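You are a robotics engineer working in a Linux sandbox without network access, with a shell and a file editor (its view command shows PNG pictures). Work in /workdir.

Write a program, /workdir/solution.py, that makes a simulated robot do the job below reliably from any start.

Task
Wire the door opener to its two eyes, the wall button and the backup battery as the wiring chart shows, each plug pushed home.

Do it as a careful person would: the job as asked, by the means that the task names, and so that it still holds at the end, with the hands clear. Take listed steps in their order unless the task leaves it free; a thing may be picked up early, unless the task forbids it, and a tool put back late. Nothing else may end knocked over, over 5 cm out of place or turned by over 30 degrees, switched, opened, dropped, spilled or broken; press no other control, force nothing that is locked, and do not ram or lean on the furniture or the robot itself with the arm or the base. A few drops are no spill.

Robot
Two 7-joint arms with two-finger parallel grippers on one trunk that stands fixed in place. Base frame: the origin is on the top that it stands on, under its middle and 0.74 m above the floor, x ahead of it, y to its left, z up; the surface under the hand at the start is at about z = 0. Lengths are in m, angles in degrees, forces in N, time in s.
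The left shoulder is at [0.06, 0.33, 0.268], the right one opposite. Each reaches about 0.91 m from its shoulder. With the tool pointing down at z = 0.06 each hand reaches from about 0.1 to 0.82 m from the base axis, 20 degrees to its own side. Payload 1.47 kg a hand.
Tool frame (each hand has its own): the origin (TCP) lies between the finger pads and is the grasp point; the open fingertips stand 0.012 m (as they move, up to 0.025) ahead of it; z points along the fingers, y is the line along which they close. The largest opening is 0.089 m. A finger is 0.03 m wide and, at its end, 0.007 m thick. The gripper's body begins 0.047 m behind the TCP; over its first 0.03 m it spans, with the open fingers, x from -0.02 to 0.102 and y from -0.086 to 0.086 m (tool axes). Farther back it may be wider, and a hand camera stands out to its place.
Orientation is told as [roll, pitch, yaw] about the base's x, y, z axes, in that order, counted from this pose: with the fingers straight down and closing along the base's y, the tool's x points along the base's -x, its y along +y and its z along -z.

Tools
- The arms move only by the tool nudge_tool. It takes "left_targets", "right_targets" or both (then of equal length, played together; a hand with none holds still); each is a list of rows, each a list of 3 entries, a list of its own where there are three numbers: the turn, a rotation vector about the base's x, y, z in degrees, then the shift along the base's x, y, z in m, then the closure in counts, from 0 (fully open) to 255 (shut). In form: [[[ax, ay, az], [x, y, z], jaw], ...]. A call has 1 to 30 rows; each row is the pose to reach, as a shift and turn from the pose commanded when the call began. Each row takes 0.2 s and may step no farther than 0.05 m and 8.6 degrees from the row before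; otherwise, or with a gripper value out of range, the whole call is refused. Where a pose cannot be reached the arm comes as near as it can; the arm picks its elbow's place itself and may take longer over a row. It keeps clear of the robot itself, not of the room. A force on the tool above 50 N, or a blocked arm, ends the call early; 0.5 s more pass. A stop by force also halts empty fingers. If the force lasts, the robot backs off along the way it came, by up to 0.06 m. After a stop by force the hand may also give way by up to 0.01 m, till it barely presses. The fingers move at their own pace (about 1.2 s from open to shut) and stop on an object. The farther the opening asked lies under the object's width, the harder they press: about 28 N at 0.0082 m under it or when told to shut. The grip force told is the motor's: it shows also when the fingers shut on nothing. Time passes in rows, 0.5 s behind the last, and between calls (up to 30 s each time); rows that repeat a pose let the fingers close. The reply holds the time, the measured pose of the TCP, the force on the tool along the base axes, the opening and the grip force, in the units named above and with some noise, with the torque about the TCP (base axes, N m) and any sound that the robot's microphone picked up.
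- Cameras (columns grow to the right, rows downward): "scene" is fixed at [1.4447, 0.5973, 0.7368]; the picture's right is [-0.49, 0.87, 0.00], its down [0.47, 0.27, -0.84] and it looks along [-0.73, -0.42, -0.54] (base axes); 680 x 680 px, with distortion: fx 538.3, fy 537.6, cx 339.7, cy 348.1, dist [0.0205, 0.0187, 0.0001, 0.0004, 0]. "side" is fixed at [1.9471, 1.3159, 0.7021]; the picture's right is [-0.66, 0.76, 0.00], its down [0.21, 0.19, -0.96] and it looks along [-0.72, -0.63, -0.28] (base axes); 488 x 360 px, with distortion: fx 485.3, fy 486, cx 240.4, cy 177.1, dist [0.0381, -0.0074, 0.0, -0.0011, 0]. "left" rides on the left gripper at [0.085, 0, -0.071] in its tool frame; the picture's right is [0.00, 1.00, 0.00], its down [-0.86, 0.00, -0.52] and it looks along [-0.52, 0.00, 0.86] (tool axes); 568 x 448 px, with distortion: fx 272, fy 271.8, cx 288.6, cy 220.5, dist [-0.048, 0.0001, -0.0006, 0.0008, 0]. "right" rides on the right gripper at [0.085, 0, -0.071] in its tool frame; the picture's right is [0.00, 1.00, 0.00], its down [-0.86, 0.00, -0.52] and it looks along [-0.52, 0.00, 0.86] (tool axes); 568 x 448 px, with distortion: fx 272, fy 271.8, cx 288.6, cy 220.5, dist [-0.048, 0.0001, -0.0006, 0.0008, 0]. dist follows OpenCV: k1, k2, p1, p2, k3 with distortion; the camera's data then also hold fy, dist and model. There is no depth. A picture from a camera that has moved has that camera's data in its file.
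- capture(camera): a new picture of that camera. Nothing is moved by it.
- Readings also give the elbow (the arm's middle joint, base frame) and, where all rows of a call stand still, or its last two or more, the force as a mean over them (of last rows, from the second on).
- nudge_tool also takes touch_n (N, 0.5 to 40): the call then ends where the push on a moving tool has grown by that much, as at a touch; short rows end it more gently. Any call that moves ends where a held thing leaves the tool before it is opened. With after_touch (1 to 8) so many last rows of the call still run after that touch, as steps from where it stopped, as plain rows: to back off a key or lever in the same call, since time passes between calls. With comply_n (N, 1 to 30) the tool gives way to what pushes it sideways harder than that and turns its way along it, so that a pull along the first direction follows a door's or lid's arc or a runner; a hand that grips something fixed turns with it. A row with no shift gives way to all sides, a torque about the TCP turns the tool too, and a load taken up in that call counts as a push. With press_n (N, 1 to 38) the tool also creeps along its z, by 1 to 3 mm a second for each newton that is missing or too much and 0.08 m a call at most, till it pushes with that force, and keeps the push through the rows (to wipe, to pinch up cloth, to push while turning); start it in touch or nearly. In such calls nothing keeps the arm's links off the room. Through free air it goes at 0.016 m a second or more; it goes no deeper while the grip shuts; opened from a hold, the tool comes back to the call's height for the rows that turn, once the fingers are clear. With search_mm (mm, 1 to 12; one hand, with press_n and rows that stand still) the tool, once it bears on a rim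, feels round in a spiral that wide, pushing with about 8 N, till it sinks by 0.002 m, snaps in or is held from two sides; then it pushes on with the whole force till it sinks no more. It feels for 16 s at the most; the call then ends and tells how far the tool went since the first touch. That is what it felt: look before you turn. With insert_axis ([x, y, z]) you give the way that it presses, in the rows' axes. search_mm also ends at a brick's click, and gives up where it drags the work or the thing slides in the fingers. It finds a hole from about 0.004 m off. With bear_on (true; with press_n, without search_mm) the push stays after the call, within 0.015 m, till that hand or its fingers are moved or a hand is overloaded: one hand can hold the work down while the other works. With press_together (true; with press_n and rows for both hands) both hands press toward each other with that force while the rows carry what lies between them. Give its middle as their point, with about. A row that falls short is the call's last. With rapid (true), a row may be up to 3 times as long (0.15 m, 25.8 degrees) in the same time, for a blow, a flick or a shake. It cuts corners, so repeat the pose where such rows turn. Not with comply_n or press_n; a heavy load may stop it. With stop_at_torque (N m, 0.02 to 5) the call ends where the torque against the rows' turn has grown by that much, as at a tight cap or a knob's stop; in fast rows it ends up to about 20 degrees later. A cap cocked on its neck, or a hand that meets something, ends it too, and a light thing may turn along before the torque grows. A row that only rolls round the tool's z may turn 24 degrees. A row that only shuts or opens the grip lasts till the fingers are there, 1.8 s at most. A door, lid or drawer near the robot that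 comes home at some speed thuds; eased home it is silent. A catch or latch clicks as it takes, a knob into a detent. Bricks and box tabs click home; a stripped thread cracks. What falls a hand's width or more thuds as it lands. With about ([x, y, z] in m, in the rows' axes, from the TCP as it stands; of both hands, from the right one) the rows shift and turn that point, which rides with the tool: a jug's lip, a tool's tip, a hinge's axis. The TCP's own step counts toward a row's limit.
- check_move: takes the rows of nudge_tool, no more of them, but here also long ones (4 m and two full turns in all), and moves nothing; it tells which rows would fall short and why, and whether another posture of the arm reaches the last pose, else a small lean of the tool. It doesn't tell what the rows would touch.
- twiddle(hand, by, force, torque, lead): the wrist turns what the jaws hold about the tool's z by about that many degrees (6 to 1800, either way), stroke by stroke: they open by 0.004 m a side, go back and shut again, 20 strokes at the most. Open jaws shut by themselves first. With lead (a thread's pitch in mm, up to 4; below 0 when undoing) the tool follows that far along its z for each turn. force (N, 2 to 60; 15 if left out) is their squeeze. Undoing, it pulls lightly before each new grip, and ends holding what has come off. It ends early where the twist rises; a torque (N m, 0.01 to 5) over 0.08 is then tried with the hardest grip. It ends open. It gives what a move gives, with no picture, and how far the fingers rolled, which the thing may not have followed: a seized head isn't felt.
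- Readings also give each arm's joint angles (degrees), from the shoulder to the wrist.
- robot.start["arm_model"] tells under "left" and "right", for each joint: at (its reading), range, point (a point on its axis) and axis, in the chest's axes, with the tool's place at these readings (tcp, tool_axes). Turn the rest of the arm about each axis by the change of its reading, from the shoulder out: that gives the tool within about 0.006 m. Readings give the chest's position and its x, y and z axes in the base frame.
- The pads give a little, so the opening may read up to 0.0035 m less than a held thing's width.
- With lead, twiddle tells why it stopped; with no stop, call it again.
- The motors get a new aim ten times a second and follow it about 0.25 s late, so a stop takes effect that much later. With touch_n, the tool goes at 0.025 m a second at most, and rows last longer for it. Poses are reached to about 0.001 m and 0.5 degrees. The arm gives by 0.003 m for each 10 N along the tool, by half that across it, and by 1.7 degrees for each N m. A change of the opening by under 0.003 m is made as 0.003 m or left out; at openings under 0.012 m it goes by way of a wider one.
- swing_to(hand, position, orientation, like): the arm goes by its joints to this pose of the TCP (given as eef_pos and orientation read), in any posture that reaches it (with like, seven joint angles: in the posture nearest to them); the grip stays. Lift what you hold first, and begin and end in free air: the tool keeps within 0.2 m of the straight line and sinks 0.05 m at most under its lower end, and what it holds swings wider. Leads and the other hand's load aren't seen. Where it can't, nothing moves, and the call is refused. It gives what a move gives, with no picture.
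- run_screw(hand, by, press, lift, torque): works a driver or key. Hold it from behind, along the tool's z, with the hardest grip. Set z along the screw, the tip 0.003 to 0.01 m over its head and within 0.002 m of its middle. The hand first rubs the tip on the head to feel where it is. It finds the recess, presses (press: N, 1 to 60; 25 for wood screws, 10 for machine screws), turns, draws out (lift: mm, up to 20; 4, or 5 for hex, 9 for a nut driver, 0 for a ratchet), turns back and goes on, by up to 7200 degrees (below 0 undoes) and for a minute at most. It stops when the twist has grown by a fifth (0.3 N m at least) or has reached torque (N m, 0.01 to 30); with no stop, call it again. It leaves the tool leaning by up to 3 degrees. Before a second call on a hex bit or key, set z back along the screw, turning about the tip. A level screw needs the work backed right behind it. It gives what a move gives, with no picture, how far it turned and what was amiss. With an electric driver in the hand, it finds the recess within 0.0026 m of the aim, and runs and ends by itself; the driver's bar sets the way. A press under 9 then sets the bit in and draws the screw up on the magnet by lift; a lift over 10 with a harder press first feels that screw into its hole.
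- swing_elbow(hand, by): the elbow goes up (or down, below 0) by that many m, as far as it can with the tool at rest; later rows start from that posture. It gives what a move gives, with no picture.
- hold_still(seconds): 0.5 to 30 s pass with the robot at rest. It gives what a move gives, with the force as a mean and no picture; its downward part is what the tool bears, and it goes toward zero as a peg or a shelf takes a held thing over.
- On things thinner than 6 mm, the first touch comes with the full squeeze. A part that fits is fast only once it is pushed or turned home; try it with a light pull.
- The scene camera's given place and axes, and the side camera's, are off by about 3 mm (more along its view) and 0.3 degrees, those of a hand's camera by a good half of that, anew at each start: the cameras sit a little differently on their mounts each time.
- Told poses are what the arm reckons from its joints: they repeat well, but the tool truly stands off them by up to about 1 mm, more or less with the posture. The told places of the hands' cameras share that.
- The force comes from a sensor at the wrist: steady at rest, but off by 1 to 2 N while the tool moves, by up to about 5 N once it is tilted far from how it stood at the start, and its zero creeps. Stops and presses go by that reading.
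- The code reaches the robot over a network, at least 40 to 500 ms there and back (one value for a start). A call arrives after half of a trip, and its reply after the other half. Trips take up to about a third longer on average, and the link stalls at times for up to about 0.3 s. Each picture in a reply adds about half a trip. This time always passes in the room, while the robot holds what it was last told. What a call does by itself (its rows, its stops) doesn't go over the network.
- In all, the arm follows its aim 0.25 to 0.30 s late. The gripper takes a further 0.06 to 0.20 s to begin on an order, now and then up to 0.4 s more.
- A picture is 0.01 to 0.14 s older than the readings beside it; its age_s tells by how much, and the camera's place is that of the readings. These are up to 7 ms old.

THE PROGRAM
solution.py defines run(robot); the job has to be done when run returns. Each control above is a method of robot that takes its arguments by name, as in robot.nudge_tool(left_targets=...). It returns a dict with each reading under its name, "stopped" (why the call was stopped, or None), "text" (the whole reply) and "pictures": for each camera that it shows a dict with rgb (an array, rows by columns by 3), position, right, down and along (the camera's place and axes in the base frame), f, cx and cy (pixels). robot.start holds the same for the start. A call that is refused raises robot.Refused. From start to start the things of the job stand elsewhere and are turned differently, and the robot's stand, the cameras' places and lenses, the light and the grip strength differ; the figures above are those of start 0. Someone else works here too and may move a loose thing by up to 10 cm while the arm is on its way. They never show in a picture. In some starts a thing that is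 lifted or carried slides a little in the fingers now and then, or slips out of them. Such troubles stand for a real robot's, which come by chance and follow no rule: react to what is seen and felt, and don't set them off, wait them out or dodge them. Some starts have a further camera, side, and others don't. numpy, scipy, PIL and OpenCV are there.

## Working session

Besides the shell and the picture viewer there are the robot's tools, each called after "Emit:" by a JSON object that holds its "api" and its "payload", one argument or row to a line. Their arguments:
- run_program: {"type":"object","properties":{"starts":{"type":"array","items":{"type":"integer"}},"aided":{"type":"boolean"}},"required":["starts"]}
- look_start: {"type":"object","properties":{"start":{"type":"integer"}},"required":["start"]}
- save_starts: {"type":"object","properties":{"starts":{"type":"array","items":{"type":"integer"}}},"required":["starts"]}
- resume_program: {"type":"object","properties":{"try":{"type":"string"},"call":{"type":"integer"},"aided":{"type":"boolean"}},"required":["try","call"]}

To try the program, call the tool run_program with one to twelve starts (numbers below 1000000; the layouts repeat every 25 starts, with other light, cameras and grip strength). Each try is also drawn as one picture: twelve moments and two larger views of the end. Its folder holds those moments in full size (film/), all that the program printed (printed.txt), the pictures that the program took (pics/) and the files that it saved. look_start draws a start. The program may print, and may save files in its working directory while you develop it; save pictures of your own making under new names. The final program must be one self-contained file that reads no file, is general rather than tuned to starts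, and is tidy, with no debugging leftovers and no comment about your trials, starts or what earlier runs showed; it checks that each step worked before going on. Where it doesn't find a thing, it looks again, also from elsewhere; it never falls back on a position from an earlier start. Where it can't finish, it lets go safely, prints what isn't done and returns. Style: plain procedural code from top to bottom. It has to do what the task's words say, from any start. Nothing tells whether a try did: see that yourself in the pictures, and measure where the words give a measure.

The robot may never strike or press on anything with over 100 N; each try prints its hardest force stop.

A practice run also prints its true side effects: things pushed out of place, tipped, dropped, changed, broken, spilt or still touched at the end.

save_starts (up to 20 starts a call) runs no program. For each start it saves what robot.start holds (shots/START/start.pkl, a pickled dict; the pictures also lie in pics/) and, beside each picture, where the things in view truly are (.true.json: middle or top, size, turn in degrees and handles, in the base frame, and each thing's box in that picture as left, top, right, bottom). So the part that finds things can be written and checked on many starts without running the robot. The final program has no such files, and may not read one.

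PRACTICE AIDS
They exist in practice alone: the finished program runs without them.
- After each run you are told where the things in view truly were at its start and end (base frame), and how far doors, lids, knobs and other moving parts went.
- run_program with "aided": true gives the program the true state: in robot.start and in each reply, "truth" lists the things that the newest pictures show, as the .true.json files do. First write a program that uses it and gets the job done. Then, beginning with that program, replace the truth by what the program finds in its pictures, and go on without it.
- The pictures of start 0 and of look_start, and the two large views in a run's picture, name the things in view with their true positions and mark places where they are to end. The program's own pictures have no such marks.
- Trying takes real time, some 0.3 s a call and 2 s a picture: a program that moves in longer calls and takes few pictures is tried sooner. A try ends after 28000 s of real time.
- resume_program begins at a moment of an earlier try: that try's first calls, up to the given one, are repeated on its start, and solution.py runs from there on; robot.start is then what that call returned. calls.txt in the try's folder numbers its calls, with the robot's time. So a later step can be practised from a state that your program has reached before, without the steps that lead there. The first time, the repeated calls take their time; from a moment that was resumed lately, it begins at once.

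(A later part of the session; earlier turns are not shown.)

```bash
cd /workdir && cat src/f_setup.py src/g_pick.py src/z_run.py src/y_debug.py; cat build.sh mktest.py lg; cat x1.py
```

```text
# ---------------------------------------------------------------- getting ready

def find_board(start):
    """Find the board roughly, from the first pictures or else from new ones; True if found."""
    views = [view_of(picture, camera) for camera, picture in start["pictures"].items() if camera != "side"]
    for yaw in (None, 35, -35):
        if yaw is not None:
            for hand in HANDS:
                swing(hand, (shoulder(hand) + turn("z", yaw) @ (0.3, 0, 0.2), turn("z", yaw + 20) @ TOOL_DOWN))
            views += [look(camera) for camera in ("scene", *HANDS)]
        board, fit = spot_board(views)
        note("board", board[0], angles(board[1])[0], fit)  # DBG
        if fit > 0.56:
            STATE["board"] = board
            return True
    return False


def choose_hand():
    """Take the hand that best reaches all sockets, and park the other one."""
    def worst(hand):
        return max(strain((socket_point(name) + (0, 0.03, 0.02), hand_turn(0, TILT)), hand) for name in SOCKETS)

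    STATE["hand"], idle = sorted(HANDS, key=worst)
    away = np.sign(place(STATE["board"], shoulder(idle))[1])
    spot = place(STATE["board"], shoulder(idle)) * (1, 1, 0) + (0.28, 0.04 * away, 0.44)
    swing(idle, chain(inverse(STATE["board"]), (spot, turn("z", -40 * away) @ TOOL_DOWN)))


def measure_board():
    """Set the board's frame by the sockets, seen from near; True if they were found."""
    swing(STATE["hand"], viewpoint((0, 0, SOCKET_Z), 0, 10, 0.33))
    for distance in (0.24, 0.29):
        views = []
        for x in (-0.225, 0.0, 0.225):
            move([viewpoint((x, 0, SOCKET_Z), 0, 18, distance, 2)], FULL_OPENING)
            views.append(look())
        shift = mount_shift(views)
        STATE["mount"][STATE["hand"]] += shift
        for view in views:
            view["camera"] = shifted(view["camera"], view["tool"][1] @ shift)
        for reach, step in ((0.022, 0.001), (0.003, 0.0002), (0.001, 0.0001)):
            board, fits = fit_sockets(views, reach, step)
            STATE["board"] = chain(STATE["board"], board)
            for view in views:
                view["camera"] = chain(inverse(board), view["camera"])
        note("mount", shift * 1e3, "board", STATE["board"][0] * 1e3, angles(STATE["board"][1])[0], np.array(fits))  # DBG
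        if np.sum(np.array(fits) > 0.6) >= 4:
            return True
    return False


# ---------------------------------------------------------------- picking a plug up and laying it down

def hand_over(plug, spin=0.0, tilt=TILT, roll=0.0, aside=0.0, opening=OPENING):
    """The tool's pose with the open fingers round the plug and their lowest corner level with its underside."""
    yaw, pitch, _ = angles(plug[1])
    rotation = hand_turn(yaw + spin, tilt - pitch * np.cos(np.radians(spin)), roll)
    tips = corners((-FINGER_HALF, FINGER_HALF, -opening / 2 - 0.0065, opening / 2 + 0.0065, 0, 0)) @ rotation.T
    middle = place(plug, (aside, 0.0168 if abs(spin) < 90 else 0.013, 0))
    level = max(0.0, middle[2] - PLUG_HALF - 0.002)
    return np.append(middle[:2], level - tips[:, 2].min()) - FINGER_TIP * rotation[:, 2], rotation


def grasp_options():
    """Ways to take a plug, the plainest first: cost, whether the plug can go straight to its socket, and form."""
    options = []
    for back, spin, tilt, roll, aside in itertools.product((0, 180), (0, 12, -12, 24, -24), (TILT, 26, 33, 8, 0, -15),
                                                           (0, 8, -8, 16, -16, 26, -26), (0, 0.003, -0.003)):
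        direct = not back and abs(spin) <= 12 and TILT <= tilt <= 26 and abs(roll) <= 8
        cost = abs(spin) / 12 + abs(roll) / 5 + 150 * abs(aside) + (abs(tilt - TILT) / 7 if direct else 5 + abs(tilt) / 15)
        opening = OPENING + 0.030 * abs(np.sin(np.radians(spin))) + 0.015 * abs(np.sin(np.radians(roll)))
        options.append((cost, direct, (back + spin, tilt, roll, aside, opening)))
    return sorted(options, key=lambda option: option[0])


GRASPS = grasp_options()


def best_grasp(plug, clutter, misses):
    """The cheapest grasp that the arm can make: direct, pose and opening. After misses it varies its choice."""
    chance = np.random.default_rng(misses)
    best_cost, best = np.inf, None
    for cost, direct, form in GRASPS:
        if cost > best_cost:
            break
        pose, opening = hand_over(plug, *form), form[4]
        x, y, z = place(inverse(pose), clutter).T
        along = (np.abs(x) < FINGER_HALF + 0.001) & (z < FINGER_TIP)
        between = (along & (np.abs(y) < opening / 2 - 0.001)).sum()
        under = (along & (np.abs(y) < opening / 2 + np.where(z > 0.012, 0.008, 0.014))).sum() - between
        cost += 200 * max(strain(pose), 0) + 0.1 * under + 0.05 * between + min(misses, 4) * chance.random()
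        if cost < best_cost and workable(pose):
            best_cost, best = cost, (direct and between < 12, pose, opening)
            STATE["dbg"] = (round(cost, 1), best[0], np.round(form, 3).tolist(), int(under), int(between))  # DBG
    note("grasp", len(clutter), best and STATE["dbg"])  # DBG
    return best


def study(colour, numbers):
    """Look at a plug from near, from three sides. Gives its pose and the clutter round it, or None if it is gone."""
    target = middle_of(numbers)
    yaws = sorted(np.arange(-150, 151, 10), key=lambda yaw: abs(wrap(yaw - numbers[3])) + 0.5 * abs(yaw))

    def poses(yaw):
        sides = ((-0.045, 0, 0.22, 0), (0.045, 0, 0.22, 0), (0.0, 16, 0.185, 2))
        return [viewpoint(target + turn("z", yaw) @ (aside, 0, 0), yaw, tilt, distance, drop)
                for aside, tilt, distance, drop in sides]

    def usable(yaw):
        return all(abs(wrist_angle(pose)) < 150 and clearance(pose) > 0.012 for pose in poses(yaw))

    views = []
    for pose in poses(next(filter(usable, yaws), 0)):
        travel(pose, 0.03, 0.085)
        views.append(look())
    area = (target[0] - 0.04, target[0] + 0.04, target[1] - 0.04, target[1] + 0.04)
    found = find_plugs(views, colour, 0.85, area) or find_plugs(views[2:], colour, 0.85, area)
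    if not found:
        return None
    flat = min(found, key=lambda other: np.linalg.norm(middle_of(other) - target))
    tilted = fit_plug(views, colour, flat, TILTED)
    lies_flat = middle_of(tilted)[2] < PLUG_HALF + 0.0035 and abs(tilted[4]) < 7
    note("study", colour, flat, tilted, lies_flat)  # DBG
    plug = posed(flat if lies_flat else tilted * (1, 1, 1, 1, 1, 0))
    room = filled((-0.045, 0.045, -0.030, 0.070, 0.002, 0.060), 0.002)
    return plug, carve(views, place((plug[0] * (1, 1, 0), turn("z", flat[3])), room), colour, plug, 2)


def holds_plug():
    return 0.0125 < reading("gripper_width") < 0.0185


def lower_to(pose):
    """Come down along the fingers till they barely clear what they touch; gives how far above the pose that was."""
    if move([backed(pose, 0.012)], touch_n=4):
        move([backed(pose, -0.004)], step=0.002, touch_n=3)
    early = (tool_pose()[0] - pose[0])[2]
    note("touch", early * 1e3)  # DBG
    if STATE["reply"]["stopped"]:
        move([backed(tool_pose(), 0.0012)])
    return early


def let_go(opening=OPENING):
    move([tool_pose()], opening)
    move([backed(tool_pose(), 0.035)])


def close_on(plug):
    """Shut the fingers. Gives the plug's pose in the tool frame, or None if they hold no plug."""
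    move([tool_pose()], 0.0)
    if not holds_plug():
        return None
    grip = chain(inverse(tool_pose()), plug)
    lengthwise = unit(grip[1][:, 1] * (1, 0, 1))
    across = np.array([0.0, np.sign(grip[1][1, 0]), 0.0])
    middle = place(grip, (0, 0.015, 0)) * (1, 0, 1)
    return middle - 0.015 * lengthwise, np.stack([across, lengthwise, np.cross(across, lengthwise)], 1)


def take_plug(colour, plug, pose, opening):
    """Take the plug, if it still lies there. Gives its pose in the tool frame, or None with the hand lifted clear."""
    if not travel(backed(pose, 0.04), opening, 0.07):
        return None
    view = without_others(look(), colour)
    numbers = np.append(plug[0], angles(plug[1]))
    again = fit_plug([view], colour, numbers, LYING)
    likeness = plug_likeness([view], colour, posed(again))
    note("again", (again - numbers)[:2] * 1e3, (again - numbers)[3], likeness)  # DBG
    if likeness < 0.4 or np.linalg.norm(middle_of(again) - middle_of(numbers)) > 0.004:
        return None
    grip = close_on(plug) if lower_to(pose) < 0.008 else None
    if grip is None:
        let_go(opening)
    return grip


def held_view(grip):
    """A new picture of the held plug, in the frame of the plug as it should lie in the fingers."""
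    view = look()
    frame = chain(view["tool"], grip)
    return view, dict(view, camera=chain(inverse(frame), view["camera"]), open=np.ones_like(view["open"]))


def held_ends(view, colour):
    """Rows of the held plug's front and rear edge in the picture, counted from where they should be."""
    ends = grid([-0.0045, -0.0035, 0.0035, 0.0045], [0], [0])[:, 0, 0]
    rows = []
    for points, way in ((ends + (0, 0.0, 0.0068), 1), (ends * 1.35 + (0, 0.026, -0.0070), -1)):
        offsets, falls = find_edges(view["tint"][colour], project(view, points), np.tile([0.0, way], (4, 1)), 9)
        rows.append(way * np.median(offsets) if np.median(falls) > 0.012 else np.nan)
    return np.array(rows)


def sits_true(view, colour):
    """Whether the held plug sits where it should in the fingers, with no other lead beside it."""
    front, rear = held_ends(view, colour)
    gap = project(view, filled((-0.005, 0.005, -0.004, 0.010, 0.009, 0.025), 0.002))
    strangers = max(coloured(view, other, gap).mean() for other in HUES if other != colour)
    note("held", front, rear, strangers, reading("gripper_width"), truth_of(colour, chain(tool_pose(), STATE["grip"])))  # DBG
    return abs(front - 1) < 4 and not abs(front - rear - 1.5) > 4 and reading("gripper_width") < 0.0156


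def loop_of(colour):
    """Points on the table over which the lead will hang once both its plugs are home."""
    left, right = sorted(SOCKETS[name][0] for name in CHART[colour])
    far = PLUG_LENGTH + (CABLE_LENGTH + 0.02 - right + left) / 2
    bends = [(left, 0.0), (left, far - 0.02), (left + 0.02, far), (right - 0.02, far), (right, far - 0.02), (right, 0.0)]
    return np.vstack([np.linspace(first, last, 30) for first, last in zip(bends, bends[1:])])


def room_at(numbers, obstacles):
    """The gap between the fingers' place at each of the lying plugs and the nearest obstacle."""
    numbers = np.reshape(numbers, (-1, 6))
    back = np.stack([-np.sin(np.radians(numbers[:, 3])), np.cos(np.radians(numbers[:, 3]))], 1)
    points = numbers[:, None, :2] + back[:, None] * [[0.006], [0.020], [0.034]]
    return cKDTree(np.vstack([obstacles[:, :2], (9.0, 9.0)])).query(points)[0].min(1)


def free_spot(colour, plug, grip, views):
    """The tool's pose that lays the held plug on a clear spot nearby, from where it can go straight to a socket."""
    clutter = carve(views, filled((-0.34, 0.34, 0.01, 0.26, 0.003, 0.051), 0.003), colour, plug, 1)
    clutter = clutter[np.linalg.norm(clutter - place(plug, (0, 0.03, 0)), axis=1) > 0.016]
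    earlier = itertools.takewhile(lambda other: other != colour, CHART)
    obstacles = np.vstack([clutter[:, :2], *(loop_of(other) for other in earlier if free_sockets(other))])
    spots = grid(np.arange(-0.28, 0.281, 0.008), np.arange(0.05, 0.195, 0.008), [PLUG_HALF],
                 (0, 20, -20, 45, -45, 65, -65), [0], [0]).reshape(-1, 6)
    now = chain(tool_pose(), grip)
    costs = (12 * np.linalg.norm(spots[:, :2] - now[0][:2], axis=1) + np.abs(spots[:, 3]) / 80 + 3 * spots[:, 1]
             + 250 * np.maximum(0, 0.034 - room_at(spots, obstacles)))
    for name in set(CHART[colour]) & set(STATE["home"]):
        costs += 100 * np.maximum(0, np.linalg.norm(spots[:, :3] - socket_point(name), axis=1) - 0.28)
    for spot in spots[np.argsort(costs)]:
        pose = chain(posed(spot), inverse(grip))
        if workable(hand_over(posed(spot)), -0.004) and workable(pose):
            note("spot", spot, room_at(spot, obstacles))  # DBG
            return pose
    return chain(plug, inverse(grip))


def lay_down(pose):
    if travel(backed(pose, 0.035), height=0.075) and holds_plug():
        lower_to(pose)
    let_go()


# ---------------------------------------------------------------- the job

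def handle(colour, numbers, name, views):
    """Take the plug. Push it home in the socket, if one is named and the grip is good; else lay it on a clear spot."""
    found = study(colour, numbers)
    grasp = found and best_grasp(*found, STATE["misses"])
    grip = grasp and take_plug(colour, found[0], *grasp[1:])
    STATE["misses"] = 0 if grip else STATE["misses"] + 1
    if not grip:
        return
    STATE["grip"] = grip  # DBG
    if name and grasp[0] and sits_true(held_view(grip)[1], colour) and plug_in(colour, name, grip):
        let_go()
        check_socket(colour, name, [look()])
    elif holds_plug():
        lay_down(free_spot(colour, found[0], grip, views))
    else:
        let_go()


def survey(x):
    travel(viewpoint((x, 0.10, 0), 0, -8, 0.38, 8), OPENING)
    return look()


def plug_in_the_way(colour, views):
    """The colour and pose numbers of a plug of a later lead that this lead would hang over, or None."""
    later = list(CHART)[list(CHART).index(colour) + 1:]
    for other in later if len(later) > 1 else []:
        for numbers in find_plugs(views, other)[:len(free_sockets(other))]:
            if room_at(numbers, loop_of(colour))[0] < 0.027 and STATE["cleared"].count(other) < 3:
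                return other, numbers
    return None


def next_step(colour):
    """Look over the table and do the next thing for this lead."""
    free = free_sockets(colour)
    side = np.sign(SOCKETS[free[0]][0])
    views = [survey(0.04 * side), survey(0.22 * side)]
    plugs = find_plugs(views, colour)
    if len(plugs) < len(free):
        views.append(survey(-0.2 * side))
        plugs = find_plugs(views, colour)
    for view in views:
        plugs = plugs or find_plugs([view], colour, 0.72)
    plugs = sorted(plugs[:len(free)], key=lambda numbers: middle_of(numbers)[0])
    note("plugs", colour, *plugs)  # DBG
    blocker = plug_in_the_way(colour, views)
    if blocker:
        note("blocker", *blocker)  # DBG
        STATE["cleared"].append(blocker[0])
        handle(*blocker, None, views)
    elif len(plugs) == 1:
        handle(colour, plugs[0], min(free, key=lambda name: abs(SOCKETS[name][0])), views)
    elif plugs:
        merits = [abs(SOCKETS[name][0] - partner[0]) - 5 * max(0, strain(hand_over(posed(numbers))))
                  for numbers, name, partner in zip(plugs, free, plugs[::-1])]
        first = (int(np.argmax(merits)) + STATE["misses"] // 2) % 2
        handle(colour, plugs[first], free[first], views)


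def check_all():
    """Look at all sockets from above."""
    for x in (-0.21, 0.0, 0.21):
        travel(viewpoint((x, 0.02, SOCKET_Z), 0, 0, 0.25, 4), FULL_OPENING)
        view = look()
        for colour, names in CHART.items():
            for name in names:
                if abs(SOCKETS[name][0] - x) < 0.1:
                    check_socket(colour, name, [view])


def not_done():
    return [name for name in SOCKETS if name not in STATE["home"] or STATE["loose"][name]]


def run(robot):
    STATE.update(robot=robot, model=robot.start["arm_model"], board=posed(np.zeros(6)), hand=HANDS[0], jaw=0, rig={},
                 mount={hand: np.zeros(3) for hand in HANDS}, home=[], loose={}, cleared=[], misses=0)
    take_reply(robot.start)
    if not find_board(robot.start):
        print("Not done: the opener wasn't found, and nothing is wired.")
        return
    choose_hand()
    if not measure_board():
        print("Not done: the sockets weren't found, and nothing is wired.")
        return
    for _ in range(1):
        for colour in CHART:
            for _ in range(8):
                if free_sockets(colour):
                    next_step(colour)
        check_all()
        if not not_done():
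            break
    survey(0.0)
    print("Not plugged home: " + ", ".join(not_done()) if not_done() else "All eight plugs are home.")


import pickle, os, time  # DBG
LOG = []  # DBG
def log(*words):  # DBG
    r = STATE["reply"]; h = STATE.get("hand") or "left"; p = tool_pose(h)  # DBG
    e = Rotation.from_matrix(p[1] @ TOOL_DOWN @ turn("z", 90)).as_euler("ZYX", degrees=True) * (1, -1, -1)  # DBG
    extra = [l for l in r["text"].split("\n") if not l.startswith(("right", "left", "chest", "time"))]  # DBG
    line = " ".join([f"{r['time']:.1f}", *map(str, words), "|", str((p[0] * 1e3).round(1).tolist()), str(e[[0, 2, 1]].round(1).tolist()), "F", str((STATE["board"][1].T @ r[h + "_contact_force"]).round(1).tolist()), "w", str(r[h + "_gripper_width"]), "J", str(np.round(r[h + "_joint angles"]).astype(int).tolist()), *extra])  # DBG
    with open("log.txt", "a") as f: f.write(line + "\n")  # DBG
def note(*words):  # DBG
    words = [(w.round(4).tolist() if isinstance(w, np.ndarray) else round(float(w), 4) if isinstance(w, float) else w) for w in words]  # DBG
    with open("log.txt", "a") as f: f.write("   # " + " ".join(map(str, words)) + "\n")  # DBG
def keep(view, reply):  # DBG
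    n = len(LOG); LOG.append(n); os.makedirs("views", exist_ok=True)  # DBG
    cam, pic = next(iter(reply["pictures"].items()))  # DBG
    with open(f"views/{n:03d}.pkl", "wb") as f: pickle.dump(dict(picture=dict(pic, rgb=cv2.imencode(".png", pic["rgb"])[1]), camera=cam, truth=reply.get("truth"), state={k: v for k, v in STATE.items() if k not in ("robot", "dbg", "reply", "views")}, reply={k: v for k, v in STATE["reply"].items() if k != "pictures"}), f)  # DBG
    note("view", n, cam)  # DBG
    view["n"] = n; STATE["truth"] = reply.get("truth")  # DBG
def truth_of(colour, pose):  # DBG
    best = None  # DBG
    for t in STATE.get("truth") or []:  # DBG
        if t["name"] == colour + " plug":  # DBG
            L = max(t["size"]); c = place(inverse(STATE["board"]), t["centre"]); d = c - place(pose, (0, 0.04 - L / 2, 0))  # DBG
            if best is None or np.linalg.norm(d) < np.linalg.norm(best[0]): best = d, t  # DBG
    return None if best is None else ("true-told", (best[0] * 1e3).round(1).tolist(), best[1]["yaw"], best[1]["tilt"])  # DBG
#!/bin/bash
cd /workdir
if [ "$1" = final ]; then cat $(ls src/*.py | grep -v y_debug) | grep -v '# DBG$' > solution.py; else cat src/*.py > solution.py; fi
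python -c "import ast;ast.parse(open('solution.py').read())" && wc -l solution.py
# mktest.py run view testfile : solution.py = sources + saved state + test code
import sys,pickle,base64,glob
run,n,f=sys.argv[1],int(sys.argv[2]),sys.argv[3]
d=pickle.load(open(f'runs/{run}/views/{n:03d}.pkl','rb'))
st={k:v for k,v in d['state'].items() if k not in('truth',)}
s=''.join(open(p).read() for p in sorted(glob.glob('src/*.py')))
s+=f'''
import base64
def restore(robot):
    STATE.update(pickle.loads(base64.b64decode("{base64.b64encode(pickle.dumps(st)).decode()}")))
    STATE["robot"]=robot; STATE.setdefault("snaps",0); take_reply(robot.start)
def tell(tag, x=None):
    v=look(); x=tool_pose()[0][0] if x is None else x
    note(tag,[(t['name'][:3],(place(inverse(STATE['board']),t['centre'])*1e3).round(1).tolist(),t['yaw'],t['tilt']) for t in STATE['truth'] or [] if 'plug' in t['name'] and t['centre'][2]>0.03 and abs(place(inverse(STATE['board']),t['centre'])[0]-x)<0.025])
    return v
'''+open(f).read()
open('solution.py','w').write(s)
#!/bin/bash
cut -c1-330 /workdir/runs/$1/log.txt | grep -v "# view" | sed "s/ J \[[^]]*\]//; s/nudge_tool//; s/the force on the tool changed.*/touch/; s/'\(left\|right\)_targets'/n/; s/np.float64//g; s/(\(right\|left\) hand)//"
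def felt():
    return STATE["board"][1].T @ reading("contact_force") - STATE["zero"]
def centre(seat):
    for k in range(7):
        f=felt(); t=tool_pose()
        step=f*(0.00012,0,0.00024)+(0,np.clip((f[1]-10)*0.00014,-0.0014,0.001),0)
        nudge([(t[0]+step,seat[1])])
        if k>1 and np.abs(felt()[[0,2]]).max()<1.2 and felt()[1]>8: break
def ramp(seat, limit, floor):
    line=tool_pose()[0]
    for k in range(16):
        t=tool_pose()[0]
        nudge([(np.array([line[0],t[1]-0.0009,line[2]]),seat[1])])
        if snapped() or felt()[1]>limit or short_of(seat)<floor: break
        tell("t")
    return snapped()
def run(robot):
    restore(robot)
    grip=STATE["grip"]; name="backup battery"
    seat=seat_pose(name,grip)
    STATE["zero"]=0; STATE["zero"]=felt()
    for dx,dz in ((0,1.5),(-2,0),(1.5,-1.5),(0,0)):
        s=shifted(seat,(dx/1e3,0,dz/1e3))
        for gap in (0.016,0.013):
            move([shifted(s,(0,gap,0))],step=0.004)
        note("aim",dx,dz,(tool_pose()[0]-seat[0])*1e3)
        if push(s,6): break
        centre(seat)
        note("at",(tool_pose()[0]-seat[0])*1e3)
        tell("true")
    ramp(seat,26,-0.0015); tell("true")
    t=tool_pose(); move([shifted(t,(0,felt()[1]*0.00013,0))])
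    move([tool_pose()], OPENING); tell("open")
    rear=shifted(seat,(0,0.0274,-0.0063))
    move([shifted(rear,(0,0.011,0))], step=0.02)
    move([tool_pose()], 0.009); tell("closed")
    move([shifted(rear,(0,-0.004,0))],step=0.0015,touch_n=4); tell("touch")
    ramp(rear,44,-0.004)
    tell("end")
    note("rear", (tool_pose()[0]-rear[0])*1e3)
    move([shifted(tool_pose(),(0,0.008,0))])
    let_go(); tell("free")
```

```bash
cd /workdir && ls runs | tail -8; ./lg 012_start13 | cut -c1-220 | head -150
```

```text
007_start2
008_start0
008_start13
008_start2
009_start13
010_start13
011_start13
012_start13
102.8  {n: 1} | [187.5, 41.1, 73.6] [-0.1, 18.9, -0.0] F [0.1, -0.4, -0.2] w 0.0148
103.6  {n: 1} | [188.6, 37.7, 74.8] [-0.2, 18.9, -0.0] F [-0.1, -0.0, -0.2] w 0.0148
   # aim 0 1.5 [0.5623, 12.5749, 2.2995]
105.2  {n: 9, 'touch_n': 6} | [187.7, 33.7, 75.1] [0.6, 18.3, 0.1] F [0.1, 0.6, -0.5] w 0.0148 stopped in row 5 : touch
   # pushed 6 [-0.284, 8.6146, 1.0995] False
106.1  {n: 1} | [188.1, 34.0, 74.9] [-0.3, 19.0, -0.0] F [0.5, 4.6, -2.2] w 0.0148
106.9  {n: 1} | [188.1, 34.0, 74.8] [-0.2, 19.1, -0.1] F [0.6, 5.0, -2.4] w 0.0148
107.8  {n: 1} | [188.3, 33.1, 74.3] [0.4, 18.7, -0.1] F [-0.7, 4.0, -1.2] w 0.0148
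108.6  {n: 1} | [188.5, 33.1, 74.2] [-0.0, 18.7, -0.1] F [1.1, 6.2, -3.2] w 0.0148
109.4  {n: 1} | [188.5, 33.1, 74.2] [-0.0, 18.7, -0.1] F [1.1, 6.1, -1.9] w 0.0148
110.2  {n: 1} | [188.5, 33.2, 73.9] [-0.3, 19.1, 0.2] F [1.2, 7.7, -2.6] w 0.0148
111.0  {n: 1} | [188.3, 33.1, 73.5] [-0.1, 19.2, 0.1] F [0.1, 6.6, -0.4] w 0.0148
   # at [0.2819, 8.0492, 0.9995]
   # true [('red', [188.2, 21.2, 51.0], 135.0, 90)]
112.5  {n: 3} | [186.4, 36.3, 70.7] [-0.1, 19.5, -0.3] F [-0.1, -0.3, -0.4] w 0.0148
113.3  {n: 1} | [186.7, 37.6, 72.7] [-0.1, 18.8, -0.2] F [0.3, 0.1, -0.7] w 0.0148
   # aim -2 0 [-1.3468, 12.5031, 0.1995]
114.8  {n: 9, 'touch_n': 6} | [186.9, 33.4, 73.3] [0.1, 18.7, 0.2] F [0.4, 0.6, -0.9] w 0.0148 stopped in row 5 : touch
   # pushed 6 [0.8676, 8.3313, 0.7995] False
115.7  {n: 1} | [186.8, 33.3, 73.1] [0.2, 18.5, -0.1] F [1.2, 3.3, -1.7] w 0.0148
116.6  {n: 1} | [186.9, 33.4, 72.9] [-0.0, 18.8, 0.2] F [1.7, 4.5, -1.3] w 0.0148
117.4  {n: 1} | [186.9, 33.4, 73.0] [0.0, 18.8, 0.3] F [1.4, 5.0, -1.0] w 0.0148
118.2  {n: 1} | [187.2, 33.2, 73.1] [0.2, 18.8, -0.4] F [1.3, 6.0, -1.3] w 0.0148
119.0  {n: 1} | [187.2, 33.2, 73.0] [-0.2, 18.8, 0.3] F [0.9, 7.4, -2.6] w 0.0148
119.8  {n: 1} | [187.2, 33.3, 72.9] [0.1, 18.9, 0.0] F [2.1, 8.3, -1.3] w 0.0148
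120.6  {n: 1} | [187.2, 33.3, 72.9] [0.1, 19.0, -0.0] F [2.0, 8.4, -1.3] w 0.0148
   # at [-0.8495, 8.19, 0.3995]
   # true [('red', [187.5, 21.9, 51.0], 135.0, 90)]
122.2  {n: 3} | [190.1, 35.7, 68.7] [-0.5, 19.6, -0.6] F [0.0, -0.3, -0.4] w 0.0148
123.0  {n: 1} | [189.5, 38.4, 71.2] [0.1, 19.0, 0.3] F [-0.1, -0.2, -0.4] w 0.0148
   # aim 1.5 -1.5 [1.4811, 13.3532, -1.3005]
124.8  {n: 10, 'touch_n': 6} | [189.5, 32.4, 72.2] [0.1, 18.5, 0.3] F [-0.2, 0.6, -0.9] w 0.0148 stopped in row 6 : touch
   # pushed 6 [-0.0155, 7.2721, 1.1995] False
125.6  {n: 1} | [189.8, 32.6, 71.7] [-0.3, 19.1, -0.0] F [0.8, 3.3, -0.1] w 0.0148
126.4  {n: 1} | [189.6, 32.5, 71.9] [0.2, 18.8, -0.2] F [-1.7, 3.5, 1.5] w 0.0148
127.3  {n: 1} | [189.4, 32.0, 72.4] [0.1, 18.6, -0.3] F [0.4, 5.4, -2.0] w 0.0148
128.2  {n: 1} | [189.3, 32.0, 72.3] [-0.1, 18.8, 0.4] F [0.8, 5.9, -1.8] w 0.0148
129.0  {n: 1} | [189.3, 31.7, 72.5] [-0.0, 19.1, -0.1] F [-0.0, 7.1, -1.5] w 0.0148
129.8  {n: 1} | [189.2, 31.5, 72.8] [0.1, 18.5, -0.0] F [-0.2, 6.9, 0.5] w 0.0148
130.7  {n: 1} | [189.2, 31.5, 72.6] [-0.2, 18.9, 0.2] F [-0.3, 6.5, -0.2] w 0.0148
   # at [1.2021, 6.4234, 0.0995]
   # true [('red', [188.9, 20.5, 50.0], 135.0, 90)]
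132.0  {n: 3} | [189.1, 35.5, 70.4] [-0.2, 19.9, -0.3] F [-0.1, -0.4, -0.4] w 0.0148
132.9  {n: 1} | [187.6, 38.7, 72.7] [-0.1, 18.7, 0.1] F [-0.1, -0.4, -0.7] w 0.0148
   # aim 0 0 [-0.3575, 13.635, 0.1995]
134.7  {n: 10, 'touch_n': 6} | [187.6, 32.8, 73.4] [0.2, 18.5, -0.2] F [-0.3, 0.3, 0.7] w 0.0148 stopped in row 6 : touch
   # pushed 6 [-0.3543, 7.6953, 0.8995] False
135.6  {n: 1} | [187.6, 32.9, 73.1] [-0.0, 19.0, 0.2] F [1.9, 4.5, -2.5] w 0.0148
136.4  {n: 1} | [187.6, 32.8, 73.2] [0.1, 18.9, -0.2] F [0.3, 4.5, -2.0] w 0.0148
137.2  {n: 1} | [187.6, 32.7, 73.3] [0.1, 18.7, -0.1] F [0.6, 6.4, -1.4] w 0.0148
138.0  {n: 1} | [187.6, 32.7, 73.3] [0.1, 18.7, -0.1] F [0.6, 6.3, -1.5] w 0.0148
138.8  {n: 1} | [187.6, 32.6, 72.6] [-0.1, 18.9, 0.7] F [0.6, 6.8, -0.5] w 0.0148
139.6  {n: 1} | [187.9, 32.6, 72.7] [0.1, 18.8, -0.4] F [0.6, 7.6, -1.7] w 0.0148
140.5  {n: 1} | [187.9, 32.6, 72.7] [0.1, 18.8, -0.4] F [0.6, 7.8, -1.8] w 0.0148
   # at [-0.142, 7.4833, 0.1995]
   # true [('red', [188.2, 21.2, 51.0], 135.0, 90)]
141.5  {n: 1} | [187.8, 32.4, 72.7] [-0.0, 18.7, 0.5] F [2.2, 9.5, -2.9] w 0.0148
   # t [('red', [188.2, 21.2, 51.0], 135.0, 90)]
142.4  {n: 1} | [188.4, 32.1, 72.9] [-0.3, 18.9, -0.4] F [2.0, 10.8, -3.3] w 0.0148
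   # t [('red', [188.2, 21.2, 50.0], 135.0, 90)]
143.4  {n: 1} | [188.0, 31.9, 72.9] [0.2, 18.6, 0.2] F [3.3, 12.4, -4.4] w 0.0148
   # t [('red', [188.9, 20.5, 50.0], 135.0, 90)]
144.4  {n: 1} | [188.6, 30.2, 72.3] [0.1, 19.0, -0.1] F [3.7, 12.0, -5.3] w 0.0148
   # t [('red', [188.9, 19.1, 50.0], 135.0, 90)]
145.4  {n: 1} | [188.6, 30.0, 72.6] [0.2, 18.6, -0.1] F [5.5, 13.0, -6.3] w 0.0148
   # t [('red', [188.2, 18.4, 50.0], 135.0, 90)]
146.5  {n: 1} | [188.7, 29.7, 72.8] [-0.2, 18.6, -0.2] F [7.1, 15.8, -8.0] w 0.0152
   # t [('red', [188.2, 18.4, 50.0], 135.0, 89)]
147.5  {n: 1} | [188.2, 29.7, 73.3] [-0.2, 18.5, -0.2] F [8.1, 17.3, -8.3] w 0.0152
   # t [('red', [188.2, 18.4, 51.0], 135.0, 89)]
148.5  {n: 1} | [187.9, 29.5, 73.6] [0.0, 18.7, 0.3] F [9.4, 18.3, -7.9] w 0.0152
   # t [('red', [188.2, 18.4, 51.0], 136.0, 88)]
149.4  {n: 1} | [187.8, 29.4, 73.8] [0.3, 18.7, -0.0] F [8.5, 19.0, -6.6] w 0.0152
   # t [('red', [188.2, 18.4, 51.0], 136.0, 88)]
150.4  {n: 1} | [187.9, 29.0, 74.0] [0.0, 19.0, -0.0] F [8.5, 20.1, -5.3] w 0.0152
   # t [('red', [188.2, 18.4, 51.0], 136.0, 87)]
151.4  {n: 1} | [188.1, 28.8, 74.1] [-0.1, 18.9, -0.2] F [8.5, 19.7, -3.9] w 0.0152
   # t [('red', [188.2, 18.4, 51.0], 136.0, 87)]
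152.4  {n: 1} | [188.0, 28.8, 74.1] [-0.1, 18.8, -0.1] F [9.3, 20.5, -2.7] w 0.0152
   # t [('red', [188.2, 18.4, 51.0], 136.0, 87)]
153.4  {n: 1} | [188.0, 28.5, 74.1] [-0.1, 18.8, -0.1] F [8.5, 21.0, -1.6] w 0.0152
   # t [('red', [188.2, 16.9, 51.0], 136.0, 87)]
154.4  {n: 1} | [187.9, 28.1, 73.9] [-0.1, 18.6, -0.0] F [9.1, 23.6, -2.5] w 0.0152
   # t [('red', [188.2, 16.9, 51.0], 136.0, 86)]
155.4  {n: 1} | [187.9, 28.0, 73.6] [0.3, 19.0, -0.2] F [7.9, 22.2, 1.2] w 0.0152
   # t [('red', [188.2, 16.9, 51.0], 137.0, 87)]
156.4  {n: 1} | [188.1, 27.6, 73.8] [0.1, 18.8, -0.3] F [7.6, 20.9, 3.4] w 0.0152
   # t [('red', [188.2, 14.1, 51.0], 136.0, 87)]
   # true [('red', [188.2, 14.1, 51.0], 136.0, 87)]
157.7  {n: 1} | [188.4, 24.9, 73.1] [-0.2, 19.8, -0.5] F [5.9, 13.3, 5.4] w 0.0152
159.3  {n: 1} | [188.4, 24.8, 73.0] [-0.2, 19.9, -0.5] F [0.0, -0.1, -0.3] w 0.0252
   # open [('red', [188.9, 13.4, 51.0], 136.0, 88)]
161.3  {n: 2} | [184.5, 54.3, 59.1] [-0.7, 20.2, -0.8] F [0.0, -0.4, -0.5] w 0.0252
162.3  {n: 1} | [185.2, 54.4, 59.1] [-0.6, 20.1, -0.8] F [2.1, 0.4, -0.8] w 0.0084
   # closed [('red', [187.5, 13.4, 50.0], 138.0, 89)]
164.4  {n: 7, 'touch_n': 4} | [186.6, 50.4, 63.4] [-0.2, 18.8, -0.2] F [1.3, 0.7, -0.9] w 0.0084 stopped in row 7 : touch
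   # touch [('red', [187.5, 13.4, 51.0], 138.0, 88)]
165.4  {n: 1} | [186.5, 50.3, 63.4] [-0.2, 18.7, -0.2] F [1.7, 2.8, -1.7] w 0.0084
   # t [('red', [187.5, 13.4, 51.0], 138.0, 88)]
166.5  {n: 1} | [186.2, 50.2, 63.4] [0.5, 18.8, 0.1] F [1.3, 4.2, -2.5] w 0.0084
   # t [('red', [187.5, 13.4, 51.0], 138.0, 88)]
167.5  {n: 1} | [186.4, 50.2, 63.5] [0.2, 18.7, -0.2] F [1.4, 4.4, -2.3] w 0.0084
   # t [('red', [187.5, 13.4, 51.0], 138.0, 88)]
168.5  {n: 1} | [186.4, 50.2, 63.6] [-0.0, 18.6, 0.2] F [2.0, 6.4, -3.2] w 0.0084
   # t [('red', [187.5, 13.4, 51.0], 138.0, 88)]
169.4  {n: 1} | [186.6, 50.1, 63.6] [-0.1, 18.8, -0.2] F [1.9, 8.6, -4.2] w 0.0084
   # t [('red', [187.5, 13.4, 51.0], 138.0, 88)]
170.4  {n: 1} | [186.7, 50.1, 63.7] [-0.1, 18.8, -0.2] F [1.1, 9.2, -2.9] w 0.0084
   # t [('red', [187.5, 13.4, 51.0], 138.0, 88)]
171.4  {n: 1} | [186.6, 50.0, 63.8] [0.2, 18.6, -0.0] F [2.0, 11.0, -4.1] w 0.0084
   # t [('red', [187.5, 13.4, 51.0], 138.0, 88)]
172.4  {n: 1} | [186.7, 50.0, 63.9] [0.2, 18.8, -0.1] F [2.0, 13.2, -4.7] w 0.0084
   # t [('red', [187.5, 13.4, 51.0], 137.0, 88)]
173.4  {n: 1} | [186.6, 49.8, 64.2] [-0.0, 18.6, -0.2] F [2.7, 14.6, -4.6] w 0.0088
   # t [('red', [188.2, 14.1, 51.0], 137.0, 88)]
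174.4  {n: 1} | [186.5, 49.8, 64.1] [0.3, 19.0, -0.0] F [4.2, 15.5, -4.7] w 0.0088
   # t [('red', [188.2, 14.1, 51.0], 137.0, 88)]
175.4  {n: 1} | [186.7, 49.7, 64.2] [-0.1, 18.8, 0.1] F [3.7, 16.0, -3.2] w 0.0088
   # t [('red', [188.2, 14.1, 51.0], 137.0, 88)]
176.4  {n: 1} | [186.6, 49.6, 64.2] [-0.0, 18.6, 0.2] F [4.0, 18.2, -4.2] w 0.0088
   # t [('red', [188.2, 14.1, 51.0], 137.0, 88)]
177.4  {n: 1} | [186.5, 49.6, 64.3] [0.1, 18.6, -0.2] F [5.1, 19.8, -4.4] w 0.0092
   # t [('red', [188.2, 14.1, 51.0], 137.0, 88)]
178.5  {n: 1} | [186.6, 49.5, 64.3] [-0.1, 18.5, -0.3] F [4.7, 20.6, -4.1] w 0.0088
   # t [('red', [188.2, 14.1, 51.0], 137.0, 88)]
179.4  {n: 1} | [186.4, 49.5, 64.0] [0.1, 18.7, -0.1] F [5.4, 22.9, -4.1] w 0.0092
   # t [('red', [187.5, 13.4, 51.0], 137.0, 88)]
180.5  {n: 1} | [186.4, 49.5, 63.9] [0.1, 18.6, -0.0] F [4.9, 23.9, -4.1] w 0.0088
   # t [('red', [187.5, 13.4, 51.0], 137.0, 88)]
   # end [('red', [187.5, 13.4, 51.0], 137.0, 88)]
   # rear [-1.6548, -2.5857, -1.9525]
181.6  {n: 1} | [186.8, 49.6, 61.7] [-0.3, 20.0, -0.1] F [3.8, 10.0, -0.9] w 0.0088
183.3  {n: 1} | [186.8, 49.8, 62.0] [-0.2, 19.9, -0.0] F [-0.4, -0.4, -0.3] w 0.0252
184.1  {n: 1} | [186.6, 55.7, 90.9] [-0.7, 20.9, -0.6] F [-0.1, -0.4, -0.8] w 0.0252
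   # free [('red', [187.5, 13.4, 50.0], 138.0, 90)]
```

```bash
cd /workdir && ./lg 008_start0 | grep -n -A14 "# aim" | cut -c1-220 | head -130; ls runs/012_start13; cat runs/012_start13/printed.txt | head -30
```

```text
30:   # aim [-0.3962, 12.0706, 0.0006]
31-57.1  {n: 10, 'touch_n': 8} | [188.4, 28.8, 72.0] [0.1, 18.7, -0.1] F [0.1, 1.2, -0.5] w 0.0149 stopped in row 8 : touch
32-   # pushed 8 [0.4084, 4.371, -0.4994] False
33-59.9  {n: 10, 'touch_n': 16} | [188.2, 24.3, 72.2] [0.0, 18.5, 0.0] F [-0.2, 1.0, -0.4] w 0.0149 heard: snap stopped in row 10 : touch
34-   # pushed 16 [0.2112, -0.1291, -0.2994] True
35-61.2  {n: 1} | [188.3, 24.2, 72.2] [0.0, 18.5, 0.0] F [0.3, -0.1, -0.1] w 0.0248
36-62.3  {n: 1} | [187.4, 35.4, 104.5] [-0.2, 18.6, -0.0] F [0.1, -0.5, -0.1] w 0.0248
37-   # stands backup battery [0.188, -0.0007, 0.05, 0.0001, -0.0001, -15.5479] 1.0
38-66.3  {n: 8} | [41.2, 122.8, 283.8] [-0.0, -8.2, -0.2] F [0.1, -0.3, -0.1] w 0.0248
39-68.6  {n: 4} | [180.6, 128.3, 282.1] [0.3, -7.5, 7.6] F [0.2, -0.1, 0.3] w 0.0248
40-   # plugs red [-0.0665, 0.0903, 0.0075, -44.7944, -0.0, -0.0]
41-73.2  {n: 9} | [-72.3, 151.5, 124.5] [-40.3, -0.1, 0.3] F [0.3, 0.0, 0.4] w 0.03
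42-76.2  {n: 3} | [-2.9, 94.0, 126.4] [-39.7, -0.0, -0.2] F [0.1, -0.2, -0.1] w 0.03
43-78.5  {n: 4} | [-36.8, 123.7, 93.9] [-40.1, 16.0, -0.1] F [0.3, -0.2, 0.1] w 0.03
44-   # study red [-0.0649, 0.0914, 0.0075, -46.2015, 0.0001, 0.0] [-0.0645, 0.0918, 0.0082, -46.2182, 0.5752, 0.6701] True
--
60:   # aim [-0.0972, 13.117, -0.1]
61-98.7  {n: 10, 'touch_n': 8} | [81.2, 29.5, 72.2] [0.2, 18.4, 0.1] F [1.7, -0.5, -0.8] w 0.0149 stopped in row 8 : touch
62-   # pushed 8 [0.208, 4.4172, -0.3] False
63-101.4  {n: 10, 'touch_n': 16} | [80.9, 25.1, 72.3] [0.2, 18.5, -0.0] F [0.5, 0.7, 0.0] w 0.0149 heard: snap stopped in row 10 : touch
64-   # pushed 16 [-0.0893, 0.017, -0.2] True
65-103.0  {n: 1} | [80.9, 25.2, 72.2] [-0.3, 18.9, 0.3] F [0.4, -0.2, 0.0] w 0.0248
66-104.1  {n: 1} | [79.9, 35.5, 105.0] [-0.3, 18.9, 0.2] F [0.4, 0.3, -0.1] w 0.0248
67-   # stands opener BATTERY [0.0812, -0.0005, 0.05, 0.0001, -0.0001, -14.8801] 1.0
68-107.1  {n: 7} | [-39.9, 125.8, 285.3] [0.3, -8.0, -0.0] F [0.1, 0.4, 0.6] w 0.0248
69-109.8  {n: 6} | [-219.7, 124.1, 283.8] [-0.3, -8.0, -0.1] F [0.4, -0.2, 0.0] w 0.0248
70-   # plugs yellow [-0.1288, 0.0667, 0.0075, -5.3476, 0.0, 0.0] [0.0004, 0.0515, 0.0075, -7.7274, 0.0, 0.0001]
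71-   # blocker green [-0.1967, 0.1328, 0.0075, 30.2082, 0.0, -0.0]
72-112.8  {n: 5} | [-257.9, 147.8, 125.7] [30.2, -0.1, -0.4] F [0.0, -0.3, 0.2] w 0.03
73-115.0  {n: 3} | [-179.4, 193.5, 125.2] [30.0, -0.1, 0.1] F [0.2, -0.3, 0.1] w 0.03
74-117.3  {n: 4} | [-218.4, 171.0, 93.2] [30.1, 15.7, -0.0] F [0.1, -0.4, 0.5] w 0.03
--
114:   # aim [0.1007, 15.5596, 0.3002]
115-171.2  {n: 11, 'touch_n': 8} | [-187.6, 29.8, 72.5] [0.2, 19.4, -0.2] F [0.1, -3.1, -0.3] w 0.0149 stopped in row 7 : touch
116-   # pushed 8 [0.4078, 3.9598, -0.3998] False
117-173.3  {n: 9, 'touch_n': 16} | [-187.7, 25.8, 72.9] [0.1, 18.6, -0.0] F [0.1, 0.5, 0.5] w 0.0149 heard: snap stopped in row 6 : touch
118-   # pushed 16 [0.3102, -0.0403, 0.0002] True
119-174.6  {n: 1} | [-187.7, 25.7, 72.9] [0.1, 18.6, -0.0] F [0.5, -0.2, 0.5] w 0.0248
120-175.7  {n: 1} | [-188.1, 36.8, 106.4] [0.1, 19.1, 0.3] F [0.3, 0.0, 0.0] w 0.0248
121-   # stands wall button [-0.1879, -0.0019, 0.05, 0.0001, -0.0, -10.1682] 1.0
122-178.9  {n: 8} | [-39.1, 124.0, 284.3] [0.0, -8.2, -0.8] F [0.1, -0.2, 0.3] w 0.0248
123-181.6  {n: 6} | [-220.3, 124.5, 284.3] [0.0, -8.5, 0.1] F [0.5, 0.1, 0.6] w 0.0248
124-   # plugs yellow [0.0044, 0.0506, 0.0075, 20.9246, 0.0, -0.0]
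125-185.2  {n: 7} | [-52.1, 75.7, 125.5] [19.5, -0.4, -0.4] F [0.5, -0.3, 0.7] w 0.03
126-187.3  {n: 3} | [32.4, 107.3, 124.9] [20.1, -0.0, -0.2] F [0.2, -0.2, 0.0] w 0.03
127-189.6  {n: 4} | [-10.5, 92.2, 93.8] [20.3, 15.6, -0.2] F [0.5, -0.1, 0.7] w 0.03
128-   # study yellow [0.0035, 0.0495, 0.0075, 20.0622, 0.0001, 0.0] [0.003, 0.051, 0.0103, 20.13, -3.0511, 1.6777] True
--
144:   # aim [-0.1986, 15.9907, 0.6998]
145-209.0  {n: 11, 'touch_n': 8} | [-80.5, 26.4, 72.8] [0.3, 19.0, -0.2] F [1.6, -2.7, -1.1] w 0.0149 stopped in row 9 : touch
146-   # pushed 8 [0.5099, 2.0912, 0.0998] False
147-211.5  {n: 9, 'touch_n': 16} | [-80.8, 24.1, 72.7] [0.3, 19.3, 0.2] F [0.7, 0.9, -0.3] w 0.0149 heard: snap stopped in row 8 : touch
148-   # pushed 16 [0.2113, -0.209, -0.0002] True
149-212.8  {n: 1} | [-80.7, 24.2, 73.4] [0.2, 19.3, 0.2] F [0.4, -0.4, 0.4] w 0.0248
150-213.9  {n: 1} | [-81.4, 35.7, 105.5] [-0.1, 19.5, 0.3] F [0.5, -0.2, 0.7] w 0.0248
151-   # stands opener BUTTON [-0.0806, -0.0004, 0.05, 0.0001, -0.0001, -17.4542] 1.0
152-217.5  {n: 6} | [-39.7, 123.9, 284.0] [0.3, -8.1, -0.1] F [0.3, -0.1, 0.3] w 0.0248
153-221.1  {n: 6} | [-218.9, 124.5, 285.7] [-0.1, -8.1, -0.1] F [0.2, -0.1, 0.4] w 0.0248
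154-   # plugs green [-0.3085, 0.0657, 0.0075, 29.905, -0.0, 0.0] [-0.2231, 0.1053, 0.0075, 6.3834, 0.0, -0.0]
155-223.8  {n: 5} | [-270.5, 148.2, 124.1] [-0.1, -0.2, -0.4] F [0.3, -0.2, 0.3] w 0.03
156-226.0  {n: 3} | [-179.4, 148.7, 125.2] [-0.2, -0.1, 0.1] F [0.1, 0.0, 0.4] w 0.03
157-228.3  {n: 4} | [-224.5, 149.4, 93.4] [-0.1, 15.8, -0.0] F [0.3, -0.3, 0.6] w 0.03
158-   # study green [-0.2227, 0.1062, 0.0075, 5.9683, 0.0001, 0.0001] [-0.2228, 0.1067, 0.0077, 5.7495, 1.8688, 2.2687] True
--
174:   # aim [-0.0998, 17.0736, 0.4007]
175-249.4  {n: 12, 'touch_n': 8} | [-27.2, 28.9, 72.4] [0.2, 18.5, -0.0] F [0.9, 0.1, 0.0] w 0.0149 stopped in row 10 : touch
176-   # pushed 8 [-0.1916, 3.5736, -0.3993] False
177-252.0  {n: 9, 'touch_n': 16} | [-27.0, 25.1, 72.1] [0.1, 18.9, -0.0] F [1.7, 0.4, -2.6] w 0.0152 heard: snap stopped in row 8 : touch
178-   # pushed 16 [0.0107, -0.2263, -0.6993] True
179-253.5  {n: 1} | [-26.8, 25.1, 73.0] [0.1, 19.3, 0.2] F [0.2, -0.3, 0.2] w 0.0248
180-254.6  {n: 1} | [-27.4, 36.5, 106.3] [-0.0, 19.3, 0.1] F [0.4, -0.2, 0.6] w 0.0248
181-   # stands opener RECEIVER [-0.0268, -0.0002, 0.05, 0.0001, -0.0001, -14.4157] 1.0
182-257.5  {n: 6} | [-40.2, 124.3, 285.5] [-0.2, -8.0, -0.1] F [0.6, -0.5, 0.6] w 0.0248
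183-260.4  {n: 6} | [-219.6, 124.4, 284.3] [-0.2, -8.0, -0.0] F [0.6, -0.4, 0.3] w 0.0248
184-   # plugs green [-0.307, 0.0681, 0.0075, -52.087, 0.0, 0.0]
185-263.9  {n: 8} | [-287.8, 124.5, 122.0] [-50.2, 3.6, -7.1] F [0.3, -0.8, 0.2] w 0.03
186-266.0  {n: 3} | [-243.4, 60.6, 124.4] [-50.0, -0.0, -0.4] F [0.1, -0.4, 0.3] w 0.03
187-268.3  {n: 4} | [-272.9, 96.7, 94.2] [-50.0, 15.9, -0.1] F [0.7, -0.5, 0.2] w 0.03
188-   # study green [-0.3058, 0.0687, 0.0075, -52.8033, 0.0, 0.0] [-0.306, 0.0687, 0.0074, -53.0455, 0.1806, 1.8789] True
--
204:   # aim [-0.7999, 16.6997, -0.6]
205-288.3  {n: 12, 'touch_n': 8} | [-280.1, 30.0, 72.3] [0.3, 19.2, -0.0] F [1.7, -3.1, -0.6] w 0.0149 stopped in row 8 : touch
206-   # pushed 8 [0.9076, 4.3007, -0.3] False
207-290.1  {n: 10, 'touch_n': 16} | [-280.0, 26.8, 72.5] [0.3, 19.0, -0.0] F [2.7, -6.4, -2.5] w 0.0149 stopped in row 4 : touch
208-   # pushed 16 [1.0096, 1.1008, -0.1] False
209-292.2  {n: 12, 'touch_n': 25} | [-279.8, 24.6, 72.1] [-0.1, 18.7, -0.1] F [3.1, 3.6, -1.2] w 0.0149 heard: snap stopped in row 6 : touch
210-   # pushed 25 [1.2109, -1.0991, -0.5] True
211-294.1  {n: 1} | [-279.8, 24.6, 72.1] [-0.1, 18.7, -0.1] F [0.8, -0.1, 0.1] w 0.0248
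212-295.2  {n: 1} | [-281.2, 35.6, 105.8] [0.0, 19.5, -0.1] F [0.7, -0.4, 0.5] w 0.0248
213-   # stands receiver eye [-0.2803, 0.0007, 0.05, -0.0, -0.0, -0.3067] 1.0
214-299.0  {n: 11} | [40.8, 124.8, 284.2] [-0.2, -8.2, -0.1] F [0.6, -0.4, 0.4] w 0.0248
215-301.6  {n: 5} | [180.4, 128.3, 283.0] [-0.1, -7.4, 7.8] F [0.3, -0.2, 0.7] w 0.0248
216-   # plugs orange [0.2537, 0.0485, 0.0075, 36.7257, 0.0, -0.0] [0.3581, 0.1263, 0.0075, 36.6918, 0.0, -0.0]
217-305.3  {n: 5} | [188.2, 63.6, 124.6] [30.0, 1.0, 1.4] F [0.4, -0.2, 0.1] w 0.03
218-307.5  {n: 3} | [245.8, 110.5, 117.9] [30.6, 7.3, 9.0] F [0.7, -0.3, 0.2] w 0.03
--
236:   # aim [0.3, 16.993, -0.6993]
237-330.4  {n: 12, 'touch_n': 8} | [27.4, 34.1, 72.3] [0.1, 18.9, -0.2] F [0.3, -1.5, 0.4] w 0.0152 stopped in row 7 : touch
238-   # pushed 8 [0.4052, 8.4931, -0.3993] False
239-333.1  {n: 11, 'touch_n': 16} | [27.5, 30.2, 72.4] [-0.0, 18.7, -0.2] F [0.4, -0.7, 0.1] w 0.0152 stopped in row 9 : touch
240-   # pushed 16 [0.5076, 4.5932, -0.2993] False
241-336.2  {n: 13, 'touch_n': 25} | [27.3, 25.4, 72.1] [0.1, 18.8, -0.0] F [0.8, -0.1, -0.8] w 0.0152 heard: snap stopped in row 11 : touch
242-   # pushed 25 [0.3105, -0.207, -0.5993] True
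243-337.8  {n: 1} | [27.3, 25.5, 72.1] [0.1, 19.2, 0.3] F [0.3, -0.2, 0.2] w 0.0248
244-338.9  {n: 1} | [26.4, 36.5, 105.2] [0.1, 19.3, 0.3] F [0.7, -0.2, 0.6] w 0.0248
245-   # stands opener SENDER [0.0268, -0.0006, 0.05, -0.0001, -0.0001, 14.218] 1.0
246-341.6  {n: 6} | [39.2, 124.7, 283.5] [0.1, -8.0, -0.5] F [0.2, 0.2, 0.1] w 0.0248
247-344.2  {n: 5} | [180.6, 127.7, 281.6] [0.0, -7.3, 7.8] F [0.6, -0.1, 0.0] w 0.0248
248-   # plugs orange [0.3292, 0.1228, 0.0075, 71.2963, 0.0, 0.0]
249-347.8  {n: 8} | [240.9, 114.3, 117.0] [50.5, 9.8, 6.6] F [0.8, -0.2, 0.3] w 0.03
250-350.0  {n: 3} | [283.7, 180.2, 111.0] [51.8, 15.7, 12.3] F [0.4, 0.2, 0.3] w 0.03
--
268:   # aim [-0.2233, 16.6025, -0.4196]
269-372.5  {n: 12, 'touch_n': 8} | [272.7, 43.8, 73.5] [0.3, 27.0, 20.3] F [0.1, 1.0, 0.2] w 0.0155 stopped in row 6 : touch
270-   # pushed 8 [0.0778, 14.8027, 0.0804] False
271-378.8  {n: 3, 'press_n': 20, 'search_mm': 5} | [272.0, 25.6, 74.0] [0.2, 20.2, 19.4] F [1.2, 1.1, -0.7] w 0.0152 the left tool went since the first touch: [-0.0007, -0.018, 0.0015] heard: snap stopped in row 3 : it s
272-   # searched [-0.6111, -3.3977, 0.5804] True
273-380.4  {n: 1} | [271.9, 25.6, 74.0] [0.2, 20.2, 19.4] F [0.4, 0.3, 0.1] w 0.0248
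274-382.3  {n: 1} | [259.6, 37.4, 103.2] [0.2, 20.2, 19.3] F [0.3, 0.1, 0.8] w 0.0248
275-   # stands sender eye [0.2807, 0.0002, 0.05, 0.0002, -0.0001, -30.8509] 1.0
276-387.5  {n: 14} | [-208.5, 48.5, 203.8] [0.0, -0.2, -0.2] F [0.2, 0.3, 0.2] w 0.0888
277-   # stands wall button [-0.188, -0.0013, 0.05, -0.0, -0.0, 8.3609] 1.0
278-   # stands receiver eye [-0.2808, -0.0019, 0.05, -0.0, -0.0, -19.101] 1.0
279-391.1  {n: 6} | [-1.0, 48.8, 202.1] [0.0, -0.2, -0.2] F [0.3, 0.1, 0.3] w 0.0888
280-   # stands opener BATTERY [0.0812, -0.0007, 0.05, 0.0, -0.0, 11.2381] 1.0
281-   # stands opener BUTTON [-0.0817, -0.0013, 0.05, 0.0, -0.0, -25.2933] 1.0
282-   # stands opener RECEIVER [-0.0275, -0.0011, 0.05, 0.0001, -0.0, -17.4392] 1.0
calls.txt
film
film.png
log.txt
pics
printed.txt
solution.py
views
```

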